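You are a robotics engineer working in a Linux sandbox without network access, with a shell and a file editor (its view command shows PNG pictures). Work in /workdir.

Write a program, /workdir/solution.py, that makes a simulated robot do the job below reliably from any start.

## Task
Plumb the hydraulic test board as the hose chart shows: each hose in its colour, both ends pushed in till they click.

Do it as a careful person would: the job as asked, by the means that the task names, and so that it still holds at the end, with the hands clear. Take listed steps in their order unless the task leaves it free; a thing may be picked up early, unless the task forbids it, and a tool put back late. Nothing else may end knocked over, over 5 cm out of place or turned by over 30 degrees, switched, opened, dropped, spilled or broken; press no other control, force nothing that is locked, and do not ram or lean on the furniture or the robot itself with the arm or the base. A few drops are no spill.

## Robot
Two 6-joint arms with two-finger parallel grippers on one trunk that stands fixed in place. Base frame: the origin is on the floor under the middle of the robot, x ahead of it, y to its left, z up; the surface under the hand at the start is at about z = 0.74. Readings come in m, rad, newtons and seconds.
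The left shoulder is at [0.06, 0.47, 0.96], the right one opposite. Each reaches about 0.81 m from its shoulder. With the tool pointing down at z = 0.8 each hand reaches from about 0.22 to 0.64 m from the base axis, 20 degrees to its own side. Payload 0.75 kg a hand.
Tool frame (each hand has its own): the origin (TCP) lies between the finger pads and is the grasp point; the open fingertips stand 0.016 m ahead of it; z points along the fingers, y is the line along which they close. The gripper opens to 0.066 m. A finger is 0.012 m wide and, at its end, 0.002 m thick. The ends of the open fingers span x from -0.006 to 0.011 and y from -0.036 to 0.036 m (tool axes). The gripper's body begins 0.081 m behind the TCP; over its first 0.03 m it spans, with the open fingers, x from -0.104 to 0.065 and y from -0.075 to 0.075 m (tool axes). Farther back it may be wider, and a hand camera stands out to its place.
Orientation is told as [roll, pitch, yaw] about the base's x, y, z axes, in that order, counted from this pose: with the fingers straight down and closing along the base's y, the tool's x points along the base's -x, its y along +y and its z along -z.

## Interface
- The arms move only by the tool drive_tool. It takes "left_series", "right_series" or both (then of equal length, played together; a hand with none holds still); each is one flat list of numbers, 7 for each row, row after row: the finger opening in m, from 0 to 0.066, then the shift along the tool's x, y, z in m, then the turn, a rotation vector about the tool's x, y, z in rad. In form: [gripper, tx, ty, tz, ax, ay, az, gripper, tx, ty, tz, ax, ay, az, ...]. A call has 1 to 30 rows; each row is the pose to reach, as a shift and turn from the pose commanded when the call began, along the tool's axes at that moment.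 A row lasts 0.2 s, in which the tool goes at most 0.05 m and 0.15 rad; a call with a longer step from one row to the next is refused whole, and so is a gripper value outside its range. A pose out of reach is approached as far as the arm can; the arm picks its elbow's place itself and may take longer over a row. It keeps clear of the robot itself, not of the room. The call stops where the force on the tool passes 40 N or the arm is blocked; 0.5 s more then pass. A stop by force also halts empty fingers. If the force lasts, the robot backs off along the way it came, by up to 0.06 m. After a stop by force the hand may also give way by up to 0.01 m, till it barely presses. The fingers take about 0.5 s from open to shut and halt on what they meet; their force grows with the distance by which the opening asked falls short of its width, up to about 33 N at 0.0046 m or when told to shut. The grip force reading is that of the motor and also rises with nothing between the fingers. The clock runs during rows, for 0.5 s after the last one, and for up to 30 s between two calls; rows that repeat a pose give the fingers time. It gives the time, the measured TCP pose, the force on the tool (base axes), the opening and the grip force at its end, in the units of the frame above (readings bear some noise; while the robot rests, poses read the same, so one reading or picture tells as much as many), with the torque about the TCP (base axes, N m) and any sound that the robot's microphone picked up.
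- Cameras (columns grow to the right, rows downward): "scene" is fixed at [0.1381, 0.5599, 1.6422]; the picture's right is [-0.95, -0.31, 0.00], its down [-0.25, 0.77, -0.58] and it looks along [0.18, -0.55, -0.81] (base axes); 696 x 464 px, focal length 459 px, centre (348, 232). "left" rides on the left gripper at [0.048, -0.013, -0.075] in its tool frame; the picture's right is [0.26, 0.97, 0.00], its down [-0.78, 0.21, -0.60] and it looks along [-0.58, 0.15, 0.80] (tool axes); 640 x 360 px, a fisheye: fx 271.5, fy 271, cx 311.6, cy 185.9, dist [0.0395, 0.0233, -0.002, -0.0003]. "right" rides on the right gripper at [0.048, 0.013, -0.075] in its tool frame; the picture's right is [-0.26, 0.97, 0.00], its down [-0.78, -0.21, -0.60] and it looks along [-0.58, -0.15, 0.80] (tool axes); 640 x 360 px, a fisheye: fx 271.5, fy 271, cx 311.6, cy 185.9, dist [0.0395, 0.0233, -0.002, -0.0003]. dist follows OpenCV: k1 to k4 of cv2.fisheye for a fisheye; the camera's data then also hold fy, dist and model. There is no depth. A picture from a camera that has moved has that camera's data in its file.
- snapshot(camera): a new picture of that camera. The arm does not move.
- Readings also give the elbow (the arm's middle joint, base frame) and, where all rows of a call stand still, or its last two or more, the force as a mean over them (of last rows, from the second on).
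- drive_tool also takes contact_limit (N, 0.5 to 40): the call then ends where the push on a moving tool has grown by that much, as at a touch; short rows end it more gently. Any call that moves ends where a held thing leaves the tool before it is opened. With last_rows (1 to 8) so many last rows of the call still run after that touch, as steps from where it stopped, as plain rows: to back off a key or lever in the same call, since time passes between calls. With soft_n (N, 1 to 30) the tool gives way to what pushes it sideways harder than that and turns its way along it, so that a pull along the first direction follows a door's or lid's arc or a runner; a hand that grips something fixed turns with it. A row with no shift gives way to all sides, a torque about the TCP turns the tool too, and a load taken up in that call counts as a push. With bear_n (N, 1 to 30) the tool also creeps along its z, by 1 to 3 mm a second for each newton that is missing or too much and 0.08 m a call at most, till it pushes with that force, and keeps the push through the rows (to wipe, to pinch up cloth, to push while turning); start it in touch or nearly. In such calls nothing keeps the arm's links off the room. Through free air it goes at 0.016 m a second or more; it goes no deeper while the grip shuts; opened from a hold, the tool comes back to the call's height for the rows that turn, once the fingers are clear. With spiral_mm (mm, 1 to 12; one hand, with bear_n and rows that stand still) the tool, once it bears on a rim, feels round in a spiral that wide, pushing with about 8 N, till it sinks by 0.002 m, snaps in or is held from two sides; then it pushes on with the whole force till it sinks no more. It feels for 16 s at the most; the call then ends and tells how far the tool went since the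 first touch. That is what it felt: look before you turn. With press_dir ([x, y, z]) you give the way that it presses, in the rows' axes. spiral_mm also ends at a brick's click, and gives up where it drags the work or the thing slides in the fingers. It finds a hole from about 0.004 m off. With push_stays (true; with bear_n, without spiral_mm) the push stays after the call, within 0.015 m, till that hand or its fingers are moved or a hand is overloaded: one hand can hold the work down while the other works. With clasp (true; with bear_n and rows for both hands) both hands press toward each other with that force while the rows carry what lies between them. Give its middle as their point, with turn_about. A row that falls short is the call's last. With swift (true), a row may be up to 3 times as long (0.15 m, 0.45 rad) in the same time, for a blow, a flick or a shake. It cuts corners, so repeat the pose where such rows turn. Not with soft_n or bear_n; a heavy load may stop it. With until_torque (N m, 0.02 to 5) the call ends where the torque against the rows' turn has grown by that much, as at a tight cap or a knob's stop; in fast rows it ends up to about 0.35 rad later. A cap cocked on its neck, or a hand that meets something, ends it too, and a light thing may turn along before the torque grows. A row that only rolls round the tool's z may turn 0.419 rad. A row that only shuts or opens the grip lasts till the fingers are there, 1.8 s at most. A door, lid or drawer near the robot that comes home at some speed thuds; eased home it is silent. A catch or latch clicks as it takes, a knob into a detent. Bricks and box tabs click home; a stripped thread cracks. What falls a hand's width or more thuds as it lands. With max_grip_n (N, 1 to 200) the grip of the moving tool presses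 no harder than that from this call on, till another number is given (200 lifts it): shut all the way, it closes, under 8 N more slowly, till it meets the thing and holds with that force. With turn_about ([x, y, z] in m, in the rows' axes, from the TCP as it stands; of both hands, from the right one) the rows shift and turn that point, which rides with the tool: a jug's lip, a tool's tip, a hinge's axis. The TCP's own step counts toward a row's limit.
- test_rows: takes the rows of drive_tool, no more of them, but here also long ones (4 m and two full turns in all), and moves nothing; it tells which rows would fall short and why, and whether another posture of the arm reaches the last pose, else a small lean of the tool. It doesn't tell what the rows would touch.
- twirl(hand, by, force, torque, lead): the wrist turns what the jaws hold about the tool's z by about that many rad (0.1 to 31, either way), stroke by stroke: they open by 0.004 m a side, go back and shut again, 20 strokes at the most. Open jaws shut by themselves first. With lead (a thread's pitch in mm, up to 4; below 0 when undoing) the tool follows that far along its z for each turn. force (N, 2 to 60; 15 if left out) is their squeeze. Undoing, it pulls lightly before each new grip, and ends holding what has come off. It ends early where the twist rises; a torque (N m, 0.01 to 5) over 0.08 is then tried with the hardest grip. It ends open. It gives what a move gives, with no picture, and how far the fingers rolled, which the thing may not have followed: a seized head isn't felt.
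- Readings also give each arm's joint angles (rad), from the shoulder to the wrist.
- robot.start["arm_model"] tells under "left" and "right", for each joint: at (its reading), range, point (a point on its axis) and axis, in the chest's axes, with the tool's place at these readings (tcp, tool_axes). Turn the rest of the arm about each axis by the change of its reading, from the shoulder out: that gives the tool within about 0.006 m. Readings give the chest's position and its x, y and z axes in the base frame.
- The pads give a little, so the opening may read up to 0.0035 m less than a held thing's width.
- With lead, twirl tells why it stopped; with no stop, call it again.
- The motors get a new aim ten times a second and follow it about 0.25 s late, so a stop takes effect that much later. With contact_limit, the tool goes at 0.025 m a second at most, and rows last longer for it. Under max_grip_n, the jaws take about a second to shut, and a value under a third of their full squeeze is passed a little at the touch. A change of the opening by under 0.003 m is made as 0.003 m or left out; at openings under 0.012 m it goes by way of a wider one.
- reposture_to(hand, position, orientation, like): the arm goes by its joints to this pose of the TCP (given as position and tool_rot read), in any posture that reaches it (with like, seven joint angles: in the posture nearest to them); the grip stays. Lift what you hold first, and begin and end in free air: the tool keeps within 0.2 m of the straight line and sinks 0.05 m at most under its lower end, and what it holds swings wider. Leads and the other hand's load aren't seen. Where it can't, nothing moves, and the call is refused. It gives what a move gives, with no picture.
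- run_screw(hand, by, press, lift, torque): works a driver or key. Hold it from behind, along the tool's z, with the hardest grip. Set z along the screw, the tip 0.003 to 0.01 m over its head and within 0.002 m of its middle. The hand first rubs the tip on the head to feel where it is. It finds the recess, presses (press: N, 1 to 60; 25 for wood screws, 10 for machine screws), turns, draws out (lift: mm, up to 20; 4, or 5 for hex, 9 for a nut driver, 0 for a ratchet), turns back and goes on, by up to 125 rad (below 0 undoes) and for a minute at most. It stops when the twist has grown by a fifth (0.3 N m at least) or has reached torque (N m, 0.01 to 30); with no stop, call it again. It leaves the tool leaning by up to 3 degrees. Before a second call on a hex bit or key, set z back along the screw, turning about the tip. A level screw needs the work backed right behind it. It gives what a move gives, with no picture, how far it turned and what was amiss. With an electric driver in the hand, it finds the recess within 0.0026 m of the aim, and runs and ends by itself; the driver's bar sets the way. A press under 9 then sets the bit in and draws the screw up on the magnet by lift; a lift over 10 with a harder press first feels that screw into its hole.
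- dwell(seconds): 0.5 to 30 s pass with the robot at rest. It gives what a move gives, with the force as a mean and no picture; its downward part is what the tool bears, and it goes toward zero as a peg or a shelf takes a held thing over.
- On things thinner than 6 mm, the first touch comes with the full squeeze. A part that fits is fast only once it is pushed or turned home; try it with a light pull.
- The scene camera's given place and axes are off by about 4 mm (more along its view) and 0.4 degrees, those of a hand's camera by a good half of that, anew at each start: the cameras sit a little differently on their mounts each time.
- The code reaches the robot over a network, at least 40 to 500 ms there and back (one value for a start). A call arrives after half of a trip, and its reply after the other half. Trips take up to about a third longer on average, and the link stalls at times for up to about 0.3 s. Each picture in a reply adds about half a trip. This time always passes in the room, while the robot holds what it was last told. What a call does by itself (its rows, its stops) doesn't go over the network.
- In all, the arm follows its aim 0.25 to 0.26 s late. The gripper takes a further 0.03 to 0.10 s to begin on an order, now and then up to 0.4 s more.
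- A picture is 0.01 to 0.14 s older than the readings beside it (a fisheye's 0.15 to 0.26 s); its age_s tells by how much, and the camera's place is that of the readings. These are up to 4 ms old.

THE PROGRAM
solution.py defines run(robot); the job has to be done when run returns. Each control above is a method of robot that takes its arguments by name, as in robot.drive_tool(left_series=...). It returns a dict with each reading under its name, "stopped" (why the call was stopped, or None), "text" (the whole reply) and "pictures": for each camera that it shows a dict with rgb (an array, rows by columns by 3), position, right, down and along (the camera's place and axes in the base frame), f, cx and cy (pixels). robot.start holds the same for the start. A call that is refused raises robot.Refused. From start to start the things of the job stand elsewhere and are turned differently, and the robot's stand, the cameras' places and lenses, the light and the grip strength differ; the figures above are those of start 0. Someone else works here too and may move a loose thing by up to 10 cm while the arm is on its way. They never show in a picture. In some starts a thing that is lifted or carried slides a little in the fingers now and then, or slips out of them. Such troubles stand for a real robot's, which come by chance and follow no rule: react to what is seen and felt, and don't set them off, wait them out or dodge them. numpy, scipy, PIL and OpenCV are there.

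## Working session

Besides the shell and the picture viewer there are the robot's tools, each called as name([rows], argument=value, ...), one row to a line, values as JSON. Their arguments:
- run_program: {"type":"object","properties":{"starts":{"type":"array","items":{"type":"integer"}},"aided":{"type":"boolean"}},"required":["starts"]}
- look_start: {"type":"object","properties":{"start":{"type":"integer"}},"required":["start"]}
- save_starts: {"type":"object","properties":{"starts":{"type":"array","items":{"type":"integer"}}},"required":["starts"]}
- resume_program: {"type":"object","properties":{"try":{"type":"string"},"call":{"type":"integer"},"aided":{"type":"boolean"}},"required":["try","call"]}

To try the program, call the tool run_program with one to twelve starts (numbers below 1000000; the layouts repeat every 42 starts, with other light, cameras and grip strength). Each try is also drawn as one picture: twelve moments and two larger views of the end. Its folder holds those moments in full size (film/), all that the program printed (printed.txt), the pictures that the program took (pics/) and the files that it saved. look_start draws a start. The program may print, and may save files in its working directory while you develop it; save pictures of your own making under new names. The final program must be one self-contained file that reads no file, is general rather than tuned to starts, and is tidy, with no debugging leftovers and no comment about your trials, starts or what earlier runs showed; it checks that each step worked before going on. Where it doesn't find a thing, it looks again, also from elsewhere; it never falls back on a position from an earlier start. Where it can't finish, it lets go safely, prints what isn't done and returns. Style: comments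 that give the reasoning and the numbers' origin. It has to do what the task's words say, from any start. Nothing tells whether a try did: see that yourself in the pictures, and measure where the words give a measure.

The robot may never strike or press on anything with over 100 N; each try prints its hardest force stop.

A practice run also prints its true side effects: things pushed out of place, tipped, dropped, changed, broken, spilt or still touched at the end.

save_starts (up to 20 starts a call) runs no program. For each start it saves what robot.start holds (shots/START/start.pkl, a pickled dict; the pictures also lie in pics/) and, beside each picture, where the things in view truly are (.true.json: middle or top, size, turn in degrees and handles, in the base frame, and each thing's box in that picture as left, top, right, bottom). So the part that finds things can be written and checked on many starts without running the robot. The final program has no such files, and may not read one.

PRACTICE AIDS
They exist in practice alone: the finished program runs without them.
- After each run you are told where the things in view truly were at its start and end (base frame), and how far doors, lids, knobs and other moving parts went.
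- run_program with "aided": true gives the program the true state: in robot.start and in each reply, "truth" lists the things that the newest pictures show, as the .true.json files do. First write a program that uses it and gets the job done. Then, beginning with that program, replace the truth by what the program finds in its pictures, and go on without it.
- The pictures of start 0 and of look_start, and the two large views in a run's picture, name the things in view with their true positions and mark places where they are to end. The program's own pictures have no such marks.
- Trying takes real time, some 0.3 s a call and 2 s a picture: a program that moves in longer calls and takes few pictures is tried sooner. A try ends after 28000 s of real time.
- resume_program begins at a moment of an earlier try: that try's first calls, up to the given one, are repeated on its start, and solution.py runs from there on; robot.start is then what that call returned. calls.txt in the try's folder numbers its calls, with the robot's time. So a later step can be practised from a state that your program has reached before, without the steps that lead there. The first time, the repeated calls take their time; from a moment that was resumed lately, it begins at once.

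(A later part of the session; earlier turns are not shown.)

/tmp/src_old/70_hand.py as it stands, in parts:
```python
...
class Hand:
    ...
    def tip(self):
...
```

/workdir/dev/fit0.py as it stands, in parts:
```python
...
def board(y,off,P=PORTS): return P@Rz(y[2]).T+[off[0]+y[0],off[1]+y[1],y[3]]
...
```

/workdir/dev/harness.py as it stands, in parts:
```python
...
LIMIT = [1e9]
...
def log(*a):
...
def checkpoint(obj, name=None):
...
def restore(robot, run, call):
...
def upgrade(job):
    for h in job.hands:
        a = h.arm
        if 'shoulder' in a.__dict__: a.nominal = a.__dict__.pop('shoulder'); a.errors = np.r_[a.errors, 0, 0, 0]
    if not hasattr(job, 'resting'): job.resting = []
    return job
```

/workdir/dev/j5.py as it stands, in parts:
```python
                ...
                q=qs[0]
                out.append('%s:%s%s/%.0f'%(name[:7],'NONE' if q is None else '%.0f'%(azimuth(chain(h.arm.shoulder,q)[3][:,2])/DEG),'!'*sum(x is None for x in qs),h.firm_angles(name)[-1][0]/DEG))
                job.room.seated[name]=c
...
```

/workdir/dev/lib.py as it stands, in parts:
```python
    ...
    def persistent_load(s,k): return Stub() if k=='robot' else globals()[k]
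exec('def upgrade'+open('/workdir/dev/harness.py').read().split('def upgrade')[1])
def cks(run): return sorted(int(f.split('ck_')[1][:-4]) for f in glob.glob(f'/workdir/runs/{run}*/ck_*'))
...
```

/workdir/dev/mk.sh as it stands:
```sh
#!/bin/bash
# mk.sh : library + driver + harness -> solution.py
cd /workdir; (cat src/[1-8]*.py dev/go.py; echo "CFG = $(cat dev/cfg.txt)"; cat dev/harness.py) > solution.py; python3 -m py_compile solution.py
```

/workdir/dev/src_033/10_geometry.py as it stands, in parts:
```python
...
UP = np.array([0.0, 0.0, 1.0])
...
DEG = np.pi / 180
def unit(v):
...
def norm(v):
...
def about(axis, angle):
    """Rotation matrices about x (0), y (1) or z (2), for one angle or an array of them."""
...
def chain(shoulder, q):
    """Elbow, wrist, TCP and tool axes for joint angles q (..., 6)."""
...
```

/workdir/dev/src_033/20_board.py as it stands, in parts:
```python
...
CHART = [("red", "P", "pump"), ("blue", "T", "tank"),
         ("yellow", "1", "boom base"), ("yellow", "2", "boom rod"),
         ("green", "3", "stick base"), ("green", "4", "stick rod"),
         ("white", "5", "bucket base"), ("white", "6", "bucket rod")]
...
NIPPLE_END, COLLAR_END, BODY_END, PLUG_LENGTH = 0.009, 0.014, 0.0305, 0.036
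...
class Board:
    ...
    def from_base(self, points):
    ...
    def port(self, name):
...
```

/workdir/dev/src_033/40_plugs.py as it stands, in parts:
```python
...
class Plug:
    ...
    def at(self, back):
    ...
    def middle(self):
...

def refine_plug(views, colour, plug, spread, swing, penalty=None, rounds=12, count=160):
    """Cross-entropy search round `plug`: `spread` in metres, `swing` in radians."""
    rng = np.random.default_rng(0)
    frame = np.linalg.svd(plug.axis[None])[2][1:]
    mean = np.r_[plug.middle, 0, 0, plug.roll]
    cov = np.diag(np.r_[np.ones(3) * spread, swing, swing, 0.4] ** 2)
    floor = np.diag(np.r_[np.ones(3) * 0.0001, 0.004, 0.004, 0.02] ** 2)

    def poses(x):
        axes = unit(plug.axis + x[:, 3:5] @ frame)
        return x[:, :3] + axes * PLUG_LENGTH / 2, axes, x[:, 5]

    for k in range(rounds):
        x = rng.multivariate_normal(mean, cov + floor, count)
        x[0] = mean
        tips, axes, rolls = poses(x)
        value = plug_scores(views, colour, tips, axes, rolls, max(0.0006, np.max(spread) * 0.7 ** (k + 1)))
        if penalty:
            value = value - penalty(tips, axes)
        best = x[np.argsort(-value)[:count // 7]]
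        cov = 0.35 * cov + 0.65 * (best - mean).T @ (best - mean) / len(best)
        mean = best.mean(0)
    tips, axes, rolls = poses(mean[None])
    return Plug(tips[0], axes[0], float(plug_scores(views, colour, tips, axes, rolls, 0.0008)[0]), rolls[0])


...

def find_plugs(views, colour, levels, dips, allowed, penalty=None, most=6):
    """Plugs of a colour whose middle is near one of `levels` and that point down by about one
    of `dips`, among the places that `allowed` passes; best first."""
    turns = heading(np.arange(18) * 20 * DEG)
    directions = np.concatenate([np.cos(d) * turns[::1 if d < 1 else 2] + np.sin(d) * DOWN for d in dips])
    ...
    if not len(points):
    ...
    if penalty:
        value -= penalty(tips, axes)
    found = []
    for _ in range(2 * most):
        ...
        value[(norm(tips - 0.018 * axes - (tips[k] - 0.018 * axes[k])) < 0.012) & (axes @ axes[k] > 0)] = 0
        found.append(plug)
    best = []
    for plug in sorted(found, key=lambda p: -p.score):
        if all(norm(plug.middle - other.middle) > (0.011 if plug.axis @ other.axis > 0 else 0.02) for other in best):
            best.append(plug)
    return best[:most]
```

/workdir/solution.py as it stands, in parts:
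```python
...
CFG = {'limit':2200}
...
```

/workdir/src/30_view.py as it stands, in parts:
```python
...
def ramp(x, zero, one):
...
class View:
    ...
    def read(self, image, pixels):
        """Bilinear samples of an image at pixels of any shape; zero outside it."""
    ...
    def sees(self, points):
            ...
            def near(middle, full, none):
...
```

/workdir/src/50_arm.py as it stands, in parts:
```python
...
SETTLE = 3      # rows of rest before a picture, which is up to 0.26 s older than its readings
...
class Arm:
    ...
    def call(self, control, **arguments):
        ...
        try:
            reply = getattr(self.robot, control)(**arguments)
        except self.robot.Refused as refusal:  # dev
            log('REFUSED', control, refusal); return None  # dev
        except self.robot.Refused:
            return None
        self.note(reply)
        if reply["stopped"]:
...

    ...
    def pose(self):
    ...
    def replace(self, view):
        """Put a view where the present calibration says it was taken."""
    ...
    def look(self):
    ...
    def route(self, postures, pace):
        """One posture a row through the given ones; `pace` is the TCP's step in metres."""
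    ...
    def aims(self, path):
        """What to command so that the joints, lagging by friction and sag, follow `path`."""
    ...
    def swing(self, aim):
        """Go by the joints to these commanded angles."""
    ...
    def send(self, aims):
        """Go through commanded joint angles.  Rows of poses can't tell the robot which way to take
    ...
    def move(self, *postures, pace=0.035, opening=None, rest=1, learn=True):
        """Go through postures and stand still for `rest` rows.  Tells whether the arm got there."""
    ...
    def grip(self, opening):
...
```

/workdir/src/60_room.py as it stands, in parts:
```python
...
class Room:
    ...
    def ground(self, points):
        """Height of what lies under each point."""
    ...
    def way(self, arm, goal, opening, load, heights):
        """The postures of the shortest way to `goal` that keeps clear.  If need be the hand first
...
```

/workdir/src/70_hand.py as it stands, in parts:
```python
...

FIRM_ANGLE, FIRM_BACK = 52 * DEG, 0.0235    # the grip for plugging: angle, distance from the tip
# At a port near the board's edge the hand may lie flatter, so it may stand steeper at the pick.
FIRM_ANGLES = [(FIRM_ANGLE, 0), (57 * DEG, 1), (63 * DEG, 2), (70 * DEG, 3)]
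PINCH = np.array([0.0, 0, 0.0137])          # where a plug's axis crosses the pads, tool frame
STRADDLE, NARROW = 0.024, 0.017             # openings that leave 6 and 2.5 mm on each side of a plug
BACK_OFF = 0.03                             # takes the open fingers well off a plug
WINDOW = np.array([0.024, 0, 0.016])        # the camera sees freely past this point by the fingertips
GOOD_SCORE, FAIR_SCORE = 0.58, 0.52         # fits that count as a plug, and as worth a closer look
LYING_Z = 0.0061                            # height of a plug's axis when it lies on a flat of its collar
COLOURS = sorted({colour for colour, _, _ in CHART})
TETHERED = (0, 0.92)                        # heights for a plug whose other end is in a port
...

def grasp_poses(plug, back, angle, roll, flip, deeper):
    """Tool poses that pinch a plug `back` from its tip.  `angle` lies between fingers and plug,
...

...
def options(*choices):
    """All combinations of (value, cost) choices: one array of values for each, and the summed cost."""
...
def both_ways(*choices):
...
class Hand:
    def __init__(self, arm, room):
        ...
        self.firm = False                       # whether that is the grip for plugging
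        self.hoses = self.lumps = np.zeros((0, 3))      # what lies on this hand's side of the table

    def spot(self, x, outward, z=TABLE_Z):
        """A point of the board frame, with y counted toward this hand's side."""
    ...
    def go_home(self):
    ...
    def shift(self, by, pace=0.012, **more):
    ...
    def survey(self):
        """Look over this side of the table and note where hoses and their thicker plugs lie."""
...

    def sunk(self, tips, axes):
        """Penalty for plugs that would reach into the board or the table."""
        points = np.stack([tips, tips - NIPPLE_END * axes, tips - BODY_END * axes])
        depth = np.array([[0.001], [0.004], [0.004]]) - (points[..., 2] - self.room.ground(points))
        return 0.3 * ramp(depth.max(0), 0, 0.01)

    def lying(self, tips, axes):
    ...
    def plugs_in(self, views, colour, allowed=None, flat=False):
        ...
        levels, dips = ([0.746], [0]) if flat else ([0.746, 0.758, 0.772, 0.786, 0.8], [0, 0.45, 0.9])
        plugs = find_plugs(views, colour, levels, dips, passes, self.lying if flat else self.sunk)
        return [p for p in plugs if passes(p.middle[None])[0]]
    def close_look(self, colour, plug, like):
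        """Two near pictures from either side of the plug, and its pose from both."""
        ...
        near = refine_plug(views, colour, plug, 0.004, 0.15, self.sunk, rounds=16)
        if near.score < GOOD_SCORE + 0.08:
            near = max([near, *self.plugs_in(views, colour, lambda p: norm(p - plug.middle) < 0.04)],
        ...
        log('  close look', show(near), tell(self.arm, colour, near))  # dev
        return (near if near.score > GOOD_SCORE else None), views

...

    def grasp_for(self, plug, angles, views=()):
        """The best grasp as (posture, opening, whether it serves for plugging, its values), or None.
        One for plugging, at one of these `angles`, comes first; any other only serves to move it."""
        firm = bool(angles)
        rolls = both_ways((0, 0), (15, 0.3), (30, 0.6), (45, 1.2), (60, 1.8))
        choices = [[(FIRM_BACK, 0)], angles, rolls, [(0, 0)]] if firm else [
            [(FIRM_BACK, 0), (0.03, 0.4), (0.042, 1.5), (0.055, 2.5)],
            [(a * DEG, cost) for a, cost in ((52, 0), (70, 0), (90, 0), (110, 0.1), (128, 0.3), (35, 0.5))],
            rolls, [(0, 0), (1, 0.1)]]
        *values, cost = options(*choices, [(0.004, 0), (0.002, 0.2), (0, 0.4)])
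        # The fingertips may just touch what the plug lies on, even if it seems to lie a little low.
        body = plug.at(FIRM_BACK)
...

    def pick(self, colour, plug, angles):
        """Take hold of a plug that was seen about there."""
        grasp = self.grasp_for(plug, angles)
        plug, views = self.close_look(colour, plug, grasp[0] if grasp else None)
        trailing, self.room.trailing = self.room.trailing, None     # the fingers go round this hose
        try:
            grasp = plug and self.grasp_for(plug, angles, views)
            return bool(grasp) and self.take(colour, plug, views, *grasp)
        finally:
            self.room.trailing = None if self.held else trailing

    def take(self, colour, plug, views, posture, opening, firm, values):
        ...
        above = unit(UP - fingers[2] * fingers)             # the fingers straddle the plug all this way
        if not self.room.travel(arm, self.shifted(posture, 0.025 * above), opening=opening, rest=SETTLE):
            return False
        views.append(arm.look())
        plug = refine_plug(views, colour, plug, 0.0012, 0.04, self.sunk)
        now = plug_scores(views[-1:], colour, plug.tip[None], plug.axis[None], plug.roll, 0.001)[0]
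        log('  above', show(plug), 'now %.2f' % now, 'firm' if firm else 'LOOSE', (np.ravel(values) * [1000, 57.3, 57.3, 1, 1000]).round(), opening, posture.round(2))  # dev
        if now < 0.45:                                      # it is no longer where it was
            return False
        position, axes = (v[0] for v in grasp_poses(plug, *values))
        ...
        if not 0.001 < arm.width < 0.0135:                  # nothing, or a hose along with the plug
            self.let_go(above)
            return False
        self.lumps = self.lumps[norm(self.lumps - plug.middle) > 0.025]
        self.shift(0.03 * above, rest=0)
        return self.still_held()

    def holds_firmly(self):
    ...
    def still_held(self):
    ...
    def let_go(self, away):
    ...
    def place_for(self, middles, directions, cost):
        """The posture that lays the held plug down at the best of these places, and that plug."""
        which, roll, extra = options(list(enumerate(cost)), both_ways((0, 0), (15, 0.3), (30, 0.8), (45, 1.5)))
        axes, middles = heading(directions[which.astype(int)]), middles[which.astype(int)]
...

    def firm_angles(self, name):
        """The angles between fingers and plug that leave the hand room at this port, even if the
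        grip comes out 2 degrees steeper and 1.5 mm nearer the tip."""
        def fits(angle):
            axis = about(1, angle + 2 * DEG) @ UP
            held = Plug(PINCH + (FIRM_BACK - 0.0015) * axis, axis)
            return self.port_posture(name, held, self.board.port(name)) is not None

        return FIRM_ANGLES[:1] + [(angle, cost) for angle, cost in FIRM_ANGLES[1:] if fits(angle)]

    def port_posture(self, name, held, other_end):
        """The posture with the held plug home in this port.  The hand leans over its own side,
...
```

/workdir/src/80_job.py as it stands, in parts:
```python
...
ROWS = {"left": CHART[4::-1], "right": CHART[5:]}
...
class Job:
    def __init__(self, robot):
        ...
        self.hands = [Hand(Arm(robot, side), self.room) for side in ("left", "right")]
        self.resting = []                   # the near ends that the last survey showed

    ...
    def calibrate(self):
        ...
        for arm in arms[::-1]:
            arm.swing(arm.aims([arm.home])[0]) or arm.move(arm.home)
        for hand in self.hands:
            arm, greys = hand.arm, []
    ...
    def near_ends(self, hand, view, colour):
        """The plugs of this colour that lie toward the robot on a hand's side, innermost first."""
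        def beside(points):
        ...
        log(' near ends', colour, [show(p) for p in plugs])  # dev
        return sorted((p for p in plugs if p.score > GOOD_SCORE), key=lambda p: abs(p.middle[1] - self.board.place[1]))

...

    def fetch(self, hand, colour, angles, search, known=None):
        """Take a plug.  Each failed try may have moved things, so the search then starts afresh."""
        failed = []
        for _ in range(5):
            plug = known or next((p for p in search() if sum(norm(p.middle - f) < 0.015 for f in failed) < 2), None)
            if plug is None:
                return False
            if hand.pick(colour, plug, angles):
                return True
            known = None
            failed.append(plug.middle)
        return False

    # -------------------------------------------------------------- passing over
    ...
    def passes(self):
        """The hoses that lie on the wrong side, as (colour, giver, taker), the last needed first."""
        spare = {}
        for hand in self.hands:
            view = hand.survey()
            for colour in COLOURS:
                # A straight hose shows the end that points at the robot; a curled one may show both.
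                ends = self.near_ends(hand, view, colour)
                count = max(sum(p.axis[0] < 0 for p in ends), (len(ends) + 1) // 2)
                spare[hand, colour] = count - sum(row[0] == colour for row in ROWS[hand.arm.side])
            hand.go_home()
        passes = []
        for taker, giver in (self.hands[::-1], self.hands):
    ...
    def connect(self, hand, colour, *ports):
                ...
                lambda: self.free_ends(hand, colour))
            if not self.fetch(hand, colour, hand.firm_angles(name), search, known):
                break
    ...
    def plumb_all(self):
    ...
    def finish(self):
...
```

View /workdir/v/a.png

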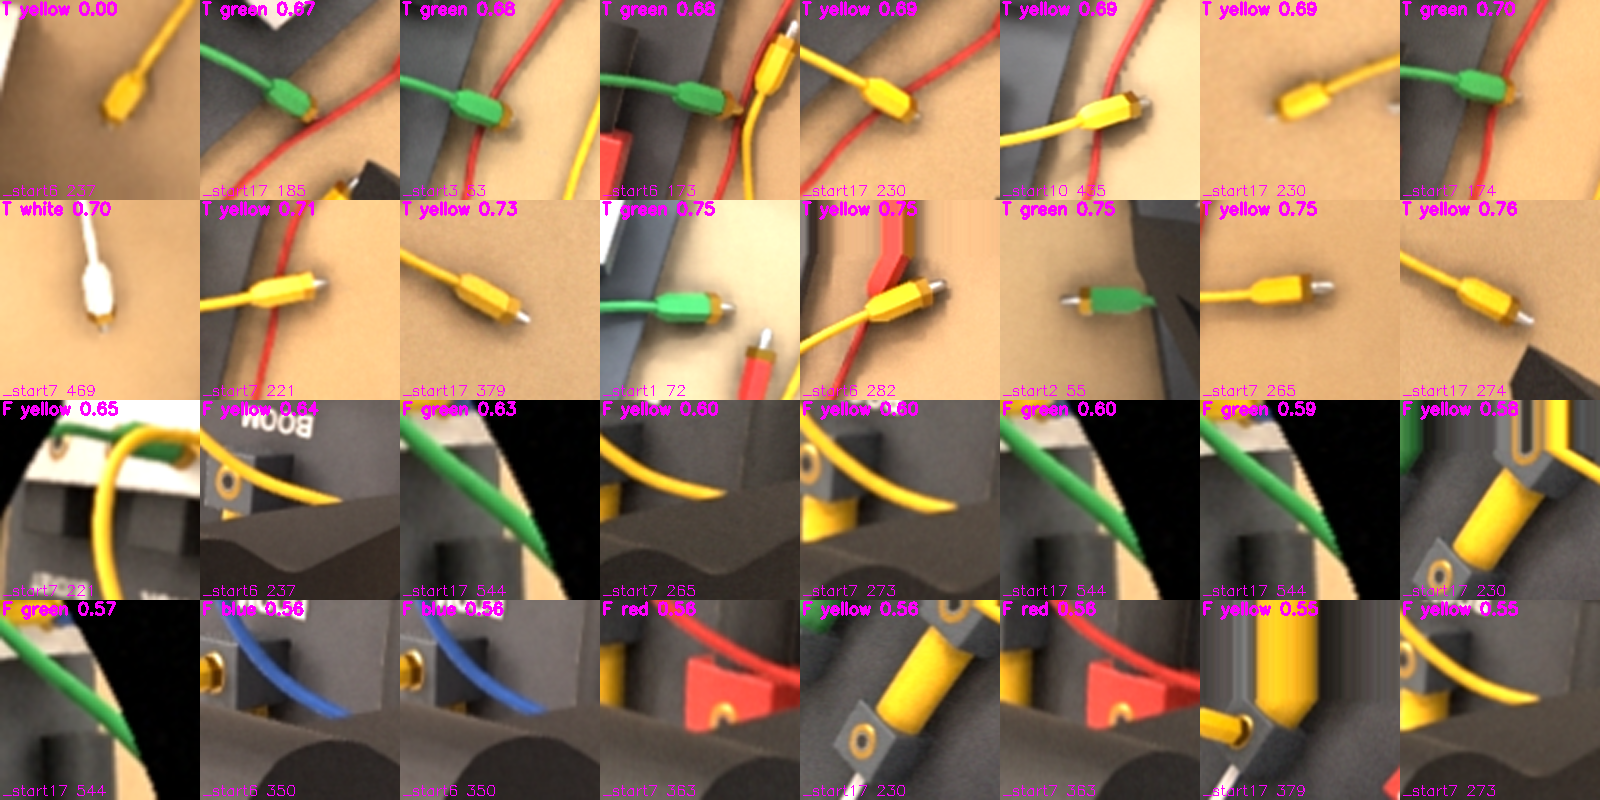

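```bash
cd /workdir; python3 - <<'E'
import re
def sub(p,a,b,n=1):
    s=open(p).read(); assert s.count(a)>=1,(p,a); assert n!=1 or s.count(a)==1,(p,a,s.count(a)); open(p,'w').write(s.replace(a,b))
P='src/40_plugs.py'
sub(P,'''        found.append(plug)
    best = []
    for plug in sorted(found, key=lambda p: -p.score):
        if all(norm(plug.middle - other.middle) > (0.011 if plug.axis @ other.axis > 0 else 0.02) for other in best):
            best.append(plug)
    return best[:most]''','''        # With its collar hidden, any stretch of hose close to the camera would pass for a plug.
        if any(view.sees(plug.at(COLLAR_END)) > 0.5 for view in views):
            found.append(plug)

    def apart(a, b):
        aside = max(norm(np.cross(a.middle - b.middle, unit(a.middle - view.position))) for view in views)
        return aside > (0.011 if a.axis @ b.axis > 0 else 0.02)

    best = []
    for plug in sorted(found, key=lambda p: penalty(p.tip[None], p.axis[None])[0] - p.score):
        if all(apart(plug, other) for other in best):
            best.append(plug)
    return best[:most]''')
sub(P,'''    if penalty:
        value -= penalty(tips, axes)
    found''','''    value -= penalty(tips, axes)
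    found''')
sub(P,'allowed, penalty=None, most=6','allowed, penalty, most=6')
sub(P,'swing, penalty=None, rounds','swing, penalty, rounds')
sub(P,'''        if penalty:
            value = value - penalty(tips, axes)
''','''        value -= penalty(tips, axes)
''')
H='src/70_hand.py'
sub(H,'''    def sunk(self, tips, axes):
        """Penalty for plugs that would reach into the board or the table."""
        points = np.stack([tips, tips - NIPPLE_END * axes, tips - BODY_END * axes])
        depth = np.array([[0.001], [0.004], [0.004]]) - (points[..., 2] - self.room.ground(points))
        return 0.3 * ramp(depth.max(0), 0, 0.01)
''','''    def resting(self, tips, axes):
        """Penalty for plugs that would reach into the board or the table, and less for floating ones."""
        points = np.stack([tips, tips - NIPPLE_END * axes, tips - BODY_END * axes])
        gap = (points[..., 2] - self.room.ground(points) - [[0.001], [0.004], [0.004]]).min(0)
        return 0.3 * ramp(gap, 0, -0.01) + 0.1 * ramp(gap, 0.008, 0.04)
''')
sub(H,'self.sunk','self.resting',0)
sub(H,'return (near if near.score > GOOD_SCORE else None), views','return (near if near.score > FAIR_SCORE else None), views')
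sub(H,'if near.score < GOOD_SCORE + 0.08:','if near.score < GOOD_SCORE:')
sub(H,'GOOD_SCORE, FAIR_SCORE = 0.58, 0.52         # fits that count as a plug, and as worth a closer look',
 '# A plug scores 0.6 to 0.85.  Other things reach 0.6 in one far picture, but only 0.5 in two near ones.\nGOOD_SCORE, FAIR_SCORE = 0.65, 0.52')
sub(H,'''FIRM_ANGLE, FIRM_BACK = 52 * DEG, 0.0235    # the grip for plugging: angle, distance from the tip
# At a port near the board's edge the hand may lie flatter, so it may stand steeper at the pick.
FIRM_ANGLES = [(FIRM_ANGLE, 0), (57 * DEG, 1), (63 * DEG, 2), (70 * DEG, 3)]
''','''FIRM_ANGLE, FIRM_BACK = 52 * DEG, 0.0235    # the grip for plugging: angle, distance from the tip
# At a port near the board's edge the hand may lie flatter, so it may stand steeper at the pick; a
# grip farther back raises it at the port, to the same end.  Rows: angle, distance from the tip, cost.
FIRM_GRIPS = [(FIRM_ANGLE, FIRM_BACK, 0), (57 * DEG, FIRM_BACK, 1), (63 * DEG, FIRM_BACK, 2),
              (60 * DEG, 0.0265, 2.5), (70 * DEG, FIRM_BACK, 3)]
# Any other grip only serves to move a plug, and may take it by the hose just behind it.
LOOSE_GRIPS = [(angle * DEG, back, cost + more)
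               for angle, cost in ((52, 0), (70, 0), (90, 0), (110, 0.1), (128, 0.3), (35, 0.5))
               for back, more in ((FIRM_BACK, 0), (0.03, 0.4), (0.042, 1.5), (0.055, 2.5))]
''')
sub(H,'''    def grasp_for(self, plug, angles, views=()):
        """The best grasp as (posture, opening, whether it serves for plugging, its values), or None.
        One for plugging, at one of these `angles`, comes first; any other only serves to move it."""
        firm = bool(angles)
        rolls = both_ways((0, 0), (15, 0.3), (30, 0.6), (45, 1.2), (60, 1.8))
        choices = [[(FIRM_BACK, 0)], angles, rolls, [(0, 0)]] if firm else [
            [(FIRM_BACK, 0), (0.03, 0.4), (0.042, 1.5), (0.055, 2.5)],
            [(a * DEG, cost) for a, cost in ((52, 0), (70, 0), (90, 0), (110, 0.1), (128, 0.3), (35, 0.5))],
            rolls, [(0, 0), (1, 0.1)]]
        *values, cost = options(*choices, [(0.004, 0), (0.002, 0.2), (0, 0.4)])
''','''    def grasp_for(self, plug, firm_grips, views=()):
        """The best grasp as (posture, opening, whether it serves for plugging, its values), or None.
        One of the `firm_grips` comes first, if any are given."""
        firm, grips = bool(firm_grips), np.array(firm_grips or LOOSE_GRIPS)
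        which, *values, cost = options(
            list(enumerate(grips[:, 2])), both_ways((0, 0), (15, 0.3), (30, 0.6), (45, 1.2), (60, 1.8)),
            [(0, 0)] if firm else [(0, 0), (1, 0.1)], [(0.004, 0), (0.002, 0.2), (0, 0.4)])
        values = [*grips[which.astype(int), :2].T, *values]
''')
sub(H,'def grasp_poses(plug, back, angle, roll, flip, deeper):','def grasp_poses(plug, angle, back, roll, flip, deeper):')
sub(H,'[1000, 57.3, 57.3, 1, 1000]','[57.3, 1000, 57.3, 1, 1000]')
sub(H,'''    def pick(self, colour, plug, angles):
        """Take hold of a plug that was seen about there."""
        grasp = self.grasp_for(plug, angles)
        plug, views = self.close_look(colour, plug, grasp[0] if grasp else None)
        trailing, self.room.trailing = self.room.trailing, None     # the fingers go round this hose
        try:
            grasp = plug and self.grasp_for(plug, angles, views)
            return bool(grasp) and self.take(colour, plug, views, *grasp)
        finally:
            self.room.trailing = None if self.held else trailing
''','''    def pick(self, colour, plug, firm_grips):
        """Take hold of a plug that was seen about there.  Tells whether the hand went down for it."""
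        grasp = self.grasp_for(plug, firm_grips)
        plug, views = self.close_look(colour, plug, grasp[0] if grasp else None)
        trailing, self.room.trailing = self.room.trailing, None     # the fingers go round this hose
        grasp = plug and self.grasp_for(plug, firm_grips, views)
        if grasp:
            self.take(colour, plug, views, *grasp)
            if firm_grips and not (self.held and self.firm):
                self.awkward = np.r_[self.awkward, [plug.middle]]
        self.room.trailing = None if self.held else trailing
        return bool(grasp)
''')
sub(H,'''rest=SETTLE):
            return False
        views.append(arm.look())''','''rest=SETTLE):
            return
        views.append(arm.look())''')
sub(H,'''# it is no longer where it was
            return False''','''# it is no longer where it was
            return''')
sub(H,'''            self.let_go(above)
            return False
''','''            self.let_go(above)
            return
''')
sub(H,'''        self.shift(0.03 * above, rest=0)
        return self.still_held()
''','''        self.shift(0.03 * above, rest=0)
        self.still_held()
''')
sub(H,'''# what lies on this hand's side of the table
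''','''# what lies on this hand's side of the table
        self.awkward = np.zeros((0, 3))         # places where no firm grip was to be had
''')
sub(H,'''        which, roll, extra = options(list(enumerate(cost)),''','''        cost = cost + 2 * (norm(middles[:, None, :2] - self.awkward[:, :2]) < 0.025).sum(1)
        which, roll, extra = options(list(enumerate(cost)),''')
sub(H,'''    def firm_angles(self, name):
        """The angles between fingers and plug that leave the hand room at this port, even if the
        grip comes out 2 degrees steeper and 1.5 mm nearer the tip."""
        def fits(angle):
            axis = about(1, angle + 2 * DEG) @ UP
            held = Plug(PINCH + (FIRM_BACK - 0.0015) * axis, axis)
            return self.port_posture(name, held, self.board.port(name)) is not None

        return FIRM_ANGLES[:1] + [(angle, cost) for angle, cost in FIRM_ANGLES[1:] if fits(angle)]
''','''    def firm_grips(self, name):
        """The grips that leave the hand room at this port, even if they come out 2 degrees steeper
        and 1.5 mm nearer the tip."""
        def fits(angle, back, _):
            axis = about(1, angle + 2 * DEG) @ UP
            return self.port_posture(name, Plug(PINCH + (back - 0.0015) * axis, axis), self.board.port(name)) is not None

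        return FIRM_GRIPS[:1] + [grip for grip in FIRM_GRIPS[1:] if fits(*grip)]
''')
J='src/80_job.py'
sub(J,'hand.firm_angles(name)','hand.firm_grips(name)')
sub(J,'''        """The plugs of this colour that lie toward the robot on a hand's side, innermost first."""''',
'''        """The plugs of this colour that lie toward the robot on a hand's side: the clear ones,
        innermost first, and then the doubtful ones."""''')
sub(J,'''        return sorted((p for p in plugs if p.score > GOOD_SCORE), key=lambda p: abs(p.middle[1] - self.board.place[1]))''',
'''        return sorted((p for p in plugs if p.score > FAIR_SCORE),
                      key=lambda p: (-min(p.score, GOOD_SCORE), abs(p.middle[1] - self.board.place[1])))''')
sub(J,'''    def fetch(self, hand, colour, angles, search, known=None):
        """Take a plug.  Each failed try may have moved things, so the search then starts afresh."""
        failed = []
        for _ in range(5):
            plug = known or next((p for p in search() if sum(norm(p.middle - f) < 0.015 for f in failed) < 2), None)
            if plug is None:
                return False
            if hand.pick(colour, plug, angles):
                return True
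            known = None
            failed.append(plug.middle)
        return False
''','''    def fetch(self, hand, colour, firm_grips, search, known=None):
        """Take a plug.  A failed grasp may have moved things, so the search then starts afresh.
        No place is tried more than twice, and two searches that find nothing are enough."""
        tried, in_vain = [], 0
        for _ in range(7):
            for plug in itertools.chain([known] if known and not tried else [], search()):
                if sum(norm(plug.middle - place) < 0.015 for place in tried) < 2:
                    tried.append(plug.middle)
                    if hand.pick(colour, plug, firm_grips):
                        break
            else:
                in_vain += 1
            if hand.held or in_vain == 2:
                break
        return bool(hand.held)
''')
sub(J,'''        spare = {}
        for hand in self.hands:
            view = hand.survey()
            for colour in COLOURS:
                # A straight hose shows the end that points at the robot; a curled one may show both.
                ends = self.near_ends(hand, view, colour)
                count = max(sum(p.axis[0] < 0 for p in ends), (len(ends) + 1) // 2)
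                spare[hand, colour] = count - sum(row[0] == colour for row in ROWS[hand.arm.side])
            hand.go_home()
''','''        ends, spare = {colour: [] for colour in COLOURS}, {}
        for hand in self.hands:
            view = hand.survey()
            for colour in COLOURS:
                # A straight hose shows the end that points at the robot.  A curled one may show its
                # other end as well, so such ends count less.
                ends[colour] += [(p.score - 0.12 * (p.axis[0] > 0), hand) for p in self.near_ends(hand, view, colour)]
            hand.go_home()
        for colour, hand in itertools.product(COLOURS, self.hands):
            # The chart tells how many hoses there are, so that many of the best fits are taken as real.
            real = sorted(ends[colour], key=lambda end: -end[0])[:sum(row[0] == colour for row in CHART)]
            spare[hand, colour] = sum(end[1] is hand for end in real) - sum(row[0] == colour for row in ROWS[hand.arm.side])
''')
sub(J,'''            arm.swing(arm.aims([arm.home])[0]) or arm.move(arm.home)
''','''            if not arm.swing(arm.aims([arm.home])[0]):
                arm.move(arm.home)
''')
A='src/50_arm.py'
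sub(A,'''        except self.robot.Refused as refusal:  # dev
            log('REFUSED', control, refusal); return None  # dev
        except self.robot.Refused:
''','''        except self.robot.Refused:
            log('REFUSED', control, self.robot.log[-1][2])  # dev
''')
E
sed -i 's/h.firm_angles(name)\[-1\]\[0\]\/DEG/max(h.firm_grips(name))[0]\/DEG/' dev/j5.py; sed -i 's/h.sunk/h.resting/' dev/m4.py
python3 - <<'E'
p='/workdir/dev/harness.py'; s=open(p).read()
s=s.replace("        a = h.arm\n        if 'shoulder'","        a = h.arm\n        if not hasattr(h, 'awkward'): h.awkward = np.zeros((0, 3))\n        if 'shoulder'"); open(p,'w').write(s)
E
bash dev/mk.sh; cd dev; export OMP_NUM_THREADS=1 OPENBLAS_NUM_THREADS=1; python3 j5.py; time python3 m4.py survey,close,loose,look,board 0,235
```

```text
[0.29, -0.09, 0]
   3:-90/70 stick b:-95/70 2:-90/60 boom ro:-80/70 1:-90/60 boom ba:-95/60 T:-90/70 tank:-80/70 P:-100/70 pump:-85/70
   4:90/70 stick r:85/70 5:90/70 bucket :65/70 6:90/70 bucket :85/70
[0.29, 0.07, 0]
   3:-90/70 stick b:-100/70 2:-90/60 boom ro:-75/70 1:-90/60 boom ba:-95/60 T:-90/70 tank:-80/70 P:-90/70 pump:-85/70
   4:90/70 stick r:85/70 5:90/70 bucket :70/70 6:100/70 bucket :85/70
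[0.35, 0, 0]
   3:-20/70 stick b:-95/70 2:-25/63 boom ro:-75/70 1:-15/63 boom ba:-95/60 T:-15/70 tank:-75/70 P:-15/70 pump:-85/70
   4:15/70 stick r:85/70 5:15/70 bucket :65/70 6:15/70 bucket :85/70
[0.41, -0.09, 0]
   3:-20/70 stick b:-60!/60 2:-25/70 boom ro:-65/70 1:-20/70 boom ba:-90/60 T:-15/70 tank:-75/70 P:-15/70 pump:-80/70
   4:15/70 stick r:85/70 5:15/70 bucket :60/70 6:15/70 bucket :85/70
[0.41, 0.07, 0]
   3:-20/70 stick b:-95/70 2:-25/70 boom ro:-75/70 1:-15/70 boom ba:-95/60 T:-15/70 tank:-75/70 P:-15/70 pump:-85/70
   4:15/70 stick r:75/70 5:15/70 bucket :65/70 6:15/70 bucket :80/70
survey 0  | blu 20 T 0.63 0.66 ~0.76 F 0.00 0.00 | gre 35 T 0.66 0.69 ~0.77 F 0.00 0.00 | red 21 T 0.69 0.69 ~0.77 F 0.46 0.45 | whi 45 T 0.58 0.69 ~0.76 F 0.59 0.58 | yel 39 T 0.67 0.67 ~0.73 F 0.52 0.43
survey 235  | blu 20 T 0.68 0.70 ~0.79 F 0.00 0.00 | gre 35 T 0.70 0.74 ~0.80 F 0.00 0.00 | red 21 T 0.74 0.74 ~0.80 F 0.48 0.48 | whi 45 T 0.59 0.72 ~0.78 F 0.61 0.57 | yel 39 T 0.71 0.71 ~0.75 F 0.44 0.44
close 0  | blu 14 T 0.61 0.65 ~0.71 F 0.00 0.00 | gre 27 T 0.60 0.61 ~0.71 F 0.00 0.00 | red 9 T 0.78 0.78 ~0.79 F 0.00 0.00 | whi 26 T 0.58 0.61 ~0.78 F 0.47 0.44 | yel 36 T 0.55 0.64 ~0.74 F 0.48 0.30
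close 235  | blu 14 T 0.58 0.63 ~0.75 F 0.00 0.00 | gre 27 T 0.65 0.66 ~0.76 F 0.00 0.00 | red 9 T 0.82 0.82 ~0.83 F 0.00 0.00 | whi 26 T 0.57 0.57 ~0.80 F 0.48 0.46 | yel 36 T 0.63 0.65 ~0.77 F 0.49 0.30
loose 0  | blu 3 T 0.75 0.78 ~0.78 F 0.36 0.00 | gre 11 T 0.63 0.63 ~0.70 F 0.50 0.43 | red 3 T 0.75 0.76 ~0.76 F 0.59 0.46 | whi 12 T 0.67 0.73 ~0.79 F 0.48 0.47 | yel 14 T 0.65 0.66 ~0.72 F 0.61 0.58
loose 235  | blu 3 T 0.79 0.82 ~0.82 F 0.39 0.00 | gre 11 T 0.67 0.68 ~0.75 F 0.53 0.46 | red 3 T 0.79 0.80 ~0.80 F 0.51 0.48 | whi 12 T 0.70 0.77 ~0.81 F 0.48 0.48 | yel 14 T 0.67 0.69 ~0.75 F 0.65 0.60
look 0  | yel 2 T 0.61 0.69 ~0.65 F 0.56 0.54
look 235  | yel 2 T 0.00 0.69 ~0.35 F 0.58 0.55
board 0  | whi 3 T 0.62 0.63 ~0.63 F 0.67 0.65 | yel 5 T 0.00 0.56 ~0.71 F 0.62 0.56
board 235  | whi 3 T 0.63 0.63 ~0.63 F 0.67 0.66 | yel 5 T 0.00 0.58 ~0.65 F 0.61 0.52
real	0m58.271s
user	1m50.724s
sys	0m2.248s
```

```bash
cd /workdir; sed -i 's/def resting(self, tips, axes)/def ill_placed(self, tips, axes)/; s/self\.resting/self.ill_placed/' src/70_hand.py; sed -i 's/h.resting/h.ill_placed/' dev/m4.py
cat > dev/go.py <<'E'


_final_run = run
DROPS = {}
_travel = Room.travel
def _dropping_travel(self, arm, goal, load=None, heights=(0, 1.1), **how):
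    if load is not None and DROPS and arm.width > 0.001 and np.isfinite(goal).all() and DROPS['rng'].random() < DROPS['p']:
        path = arm.route(self.way(arm, goal, arm.width, load, heights), 0.025); f = DROPS['rng'].uniform(0.1, 1.0)
        arm.send(arm.aims(path[:int(len(path) * f) + 1])); arm.grip(0.03); arm.send(arm.aims([arm.q] * 4)); arm.grip(0)
        log('DEVDROP %.2f' % f, self.board.from_base(arm.pose[0]).round(3), 'w', arm.width)
    return _travel(self, arm, goal, load, heights, **how)
Room.travel = _dropping_travel
def run(robot):
    cfg = CFG
    k = os.getcwd().split('start')[-1]; k = int(k) if k.isdigit() else -1
    LIMIT[0] = cfg.get('limit', 1e9)
    if k in cfg.get('drops', {}): DROPS.update(p=cfg['drops'][k], rng=np.random.default_rng(k + cfg.get('seed', 0)))
    if k in cfg:
        job = restore(robot, *cfg[k]); LIMIT[0] = robot.start.get('t', 0) + cfg.get('limit', 1e9)
        exec(cfg.get('do', 'job.plumb_all(); job.finish()'))
    elif k in cfg.get('do', {}):
        job = Job(robot); job.calibrate(); checkpoint(job); exec(cfg['do'][k])
    else:
        _final_run(robot)
    log('END')
E
echo "{'limit':2100,'drops':{8:0.2}}" > dev/cfg.txt; bash dev/mk.sh; grep -n "resting\|ill_placed" src/*.py
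```

```text
src/70_hand.py:167:    def ill_placed(self, tips, axes):
src/70_hand.py:188:        plugs = find_plugs(views, colour, levels, dips, passes, self.lying if flat else self.ill_placed)
src/70_hand.py:199:        near = refine_plug(views, colour, plug, 0.004, 0.15, self.ill_placed, rounds=16)
src/70_hand.py:264:        plug = refine_plug(views, colour, plug, 0.0012, 0.04, self.ill_placed)
src/70_hand.py:276:        plug = refine_plug(views, colour, plug, 0.001, 0.03, self.ill_placed)
src/80_job.py:19:        self.resting = []                   # the near ends that the last survey showed
src/80_job.py:74:        self.resting = self.near_ends(hand, hand.survey(), colour)
src/80_job.py:75:        yield from self.resting
src/80_job.py:91:                norm(plug.middle - other.middle) < 0.02 and plug.axis @ other.axis > 0.8 for other in self.resting)
```

run_program(starts=[8,16], aided=true)

```text
start 8: the program ran to its end; ended at 2389 s after 1150 calls; force stops 1, the hardest at 40 N; side effects: hose white a on the floor; hose white b on the floor; picture: runs/035_start8/film.png
truly, at the start (base frame, m): red hose middle [0.431, 0.129, 0.743]; red hose end middle [0.285, 0.134, 0.746], turned -91.0 degrees; red hose end middle [0.577, 0.127, 0.746], turned -91.0 degrees; blue hose middle [0.524, -0.408, 0.743]; blue hose end middle [0.382, -0.373, 0.746], turned -103.0 degrees; blue hose end middle [0.667, -0.441, 0.746], turned -101.0 degrees; yellow hose middle [0.492, 0.16, 0.743]; yellow hose end middle [0.346, 0.159, 0.746], turned -90.0 degrees; yellow hose end middle [0.639, 0.159, 0.746], turned -90.0 degrees; yellow hose middle [0.465, -0.416, 0.744]; yellow hose end middle [0.319, -0.42, 0.746], turned -90.0 degrees;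 yellow hose end middle [0.611, -0.404, 0.746], turned -81.0 degrees; green hose middle [0.524, 0.205, 0.743]; green hose end middle [0.377, 0.208, 0.746], turned -91.0 degrees; green hose end middle [0.67, 0.205, 0.746], turned -91.0 degrees; green hose middle [0.442, -0.299, 0.743]
truly, at the end (base frame, m): red hose middle [0.42, 0.031, 0.854]; red hose end middle [0.35, 0.047, 0.789], turned -76.0 degrees; red hose end middle [0.46, 0.044, 0.789], turned -20.0 degrees; blue hose middle [0.453, -0.014, 0.798]; blue hose end middle [0.35, 0.009, 0.789], turned -74.0 degrees; blue hose end middle [0.589, -0.037, 0.759], turned -92.0 degrees; yellow hose middle [0.442, -0.072, 0.846]; yellow hose end middle [0.35, -0.067, 0.789], turned -92.0 degrees; yellow hose end middle [0.506, -0.051, 0.789], turned 44.0 degrees; yellow hose middle [0.405, -0.005, 0.843]; yellow hose end middle [0.35, -0.029, 0.789], turned 102.0 degrees; yellow hose end middle [0.435, -0.051, 0.789], turned -99.0 degrees; green hose middle [0.406, -0.124, 0.863]; green hose end middle [0.35, -0.105, 0.789], turned -80.0 degrees; green hose end middle [0.435, -0.13, 0.789], turned 59.0 degrees; green hose middle [0.432, -0.135, 0.858]
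Not done: the blue hose from T to tank.
Not done: the white hose from 6 to bucket rod.

start 16: the program ran to its end; ended at 1190 s after 599 calls; force stops 1, the hardest at 40 N; side effects: none; picture: runs/035_start16/film.png
truly, at the start (base frame, m): red hose middle [0.451, 0.13, 0.743]; red hose end middle [0.305, 0.13, 0.746], turned -89.0 degrees; red hose end middle [0.597, 0.133, 0.746], turned -89.0 degrees; blue hose middle [0.567, -0.377, 0.743]; blue hose end middle [0.421, -0.374, 0.746], turned -90.0 degrees; blue hose end middle [0.713, -0.377, 0.746], turned -90.0 degrees; yellow hose middle [0.466, 0.168, 0.743]; yellow hose end middle [0.32, 0.164, 0.746], turned -89.0 degrees; yellow hose end middle [0.612, 0.169, 0.746], turned -89.0 degrees; yellow hose middle [0.495, -0.426, 0.743]; yellow hose end middle [0.349, -0.438, 0.746], turned -86.0 degrees; yellow hose end middle [0.641, -0.417, 0.746], turned -86.0 degrees; green hose middle [0.548, 0.15, 0.743]; green hose end middle [0.401, 0.148, 0.746], turned -89.0 degrees; green hose end middle [0.694, 0.154, 0.746], turned -89.0 degrees; green hose middle [0.526, -0.318, 0.743]
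truly, at the end (base frame, m): red hose middle [0.413, 0.035, 0.863]; red hose end middle [0.35, 0.047, 0.789], turned -76.0 degrees; red hose end middle [0.46, 0.044, 0.789], turned -26.0 degrees; blue hose middle [0.445, 0.006, 0.85]; blue hose end middle [0.35, 0.009, 0.789], turned -75.0 degrees; blue hose end middle [0.53, 0.019, 0.789], turned -21.0 degrees; yellow hose middle [0.433, -0.065, 0.857]; yellow hose end middle [0.35, -0.067, 0.789], turned -84.0 degrees; yellow hose end middle [0.505, -0.051, 0.789], turned 16.0 degrees; yellow hose middle [0.401, -0.046, 0.865]; yellow hose end middle [0.35, -0.029, 0.789], turned -73.0 degrees; yellow hose end middle [0.435, -0.051, 0.789], turned 35.0 degrees; green hose middle [0.404, -0.123, 0.864]; green hose end middle [0.35, -0.105, 0.789], turned -80.0 degrees; green hose end middle [0.435, -0.131, 0.789], turned 27.0 degrees; green hose middle [0.436, -0.135, 0.856]
All hoses are in, and each end has clicked.
```

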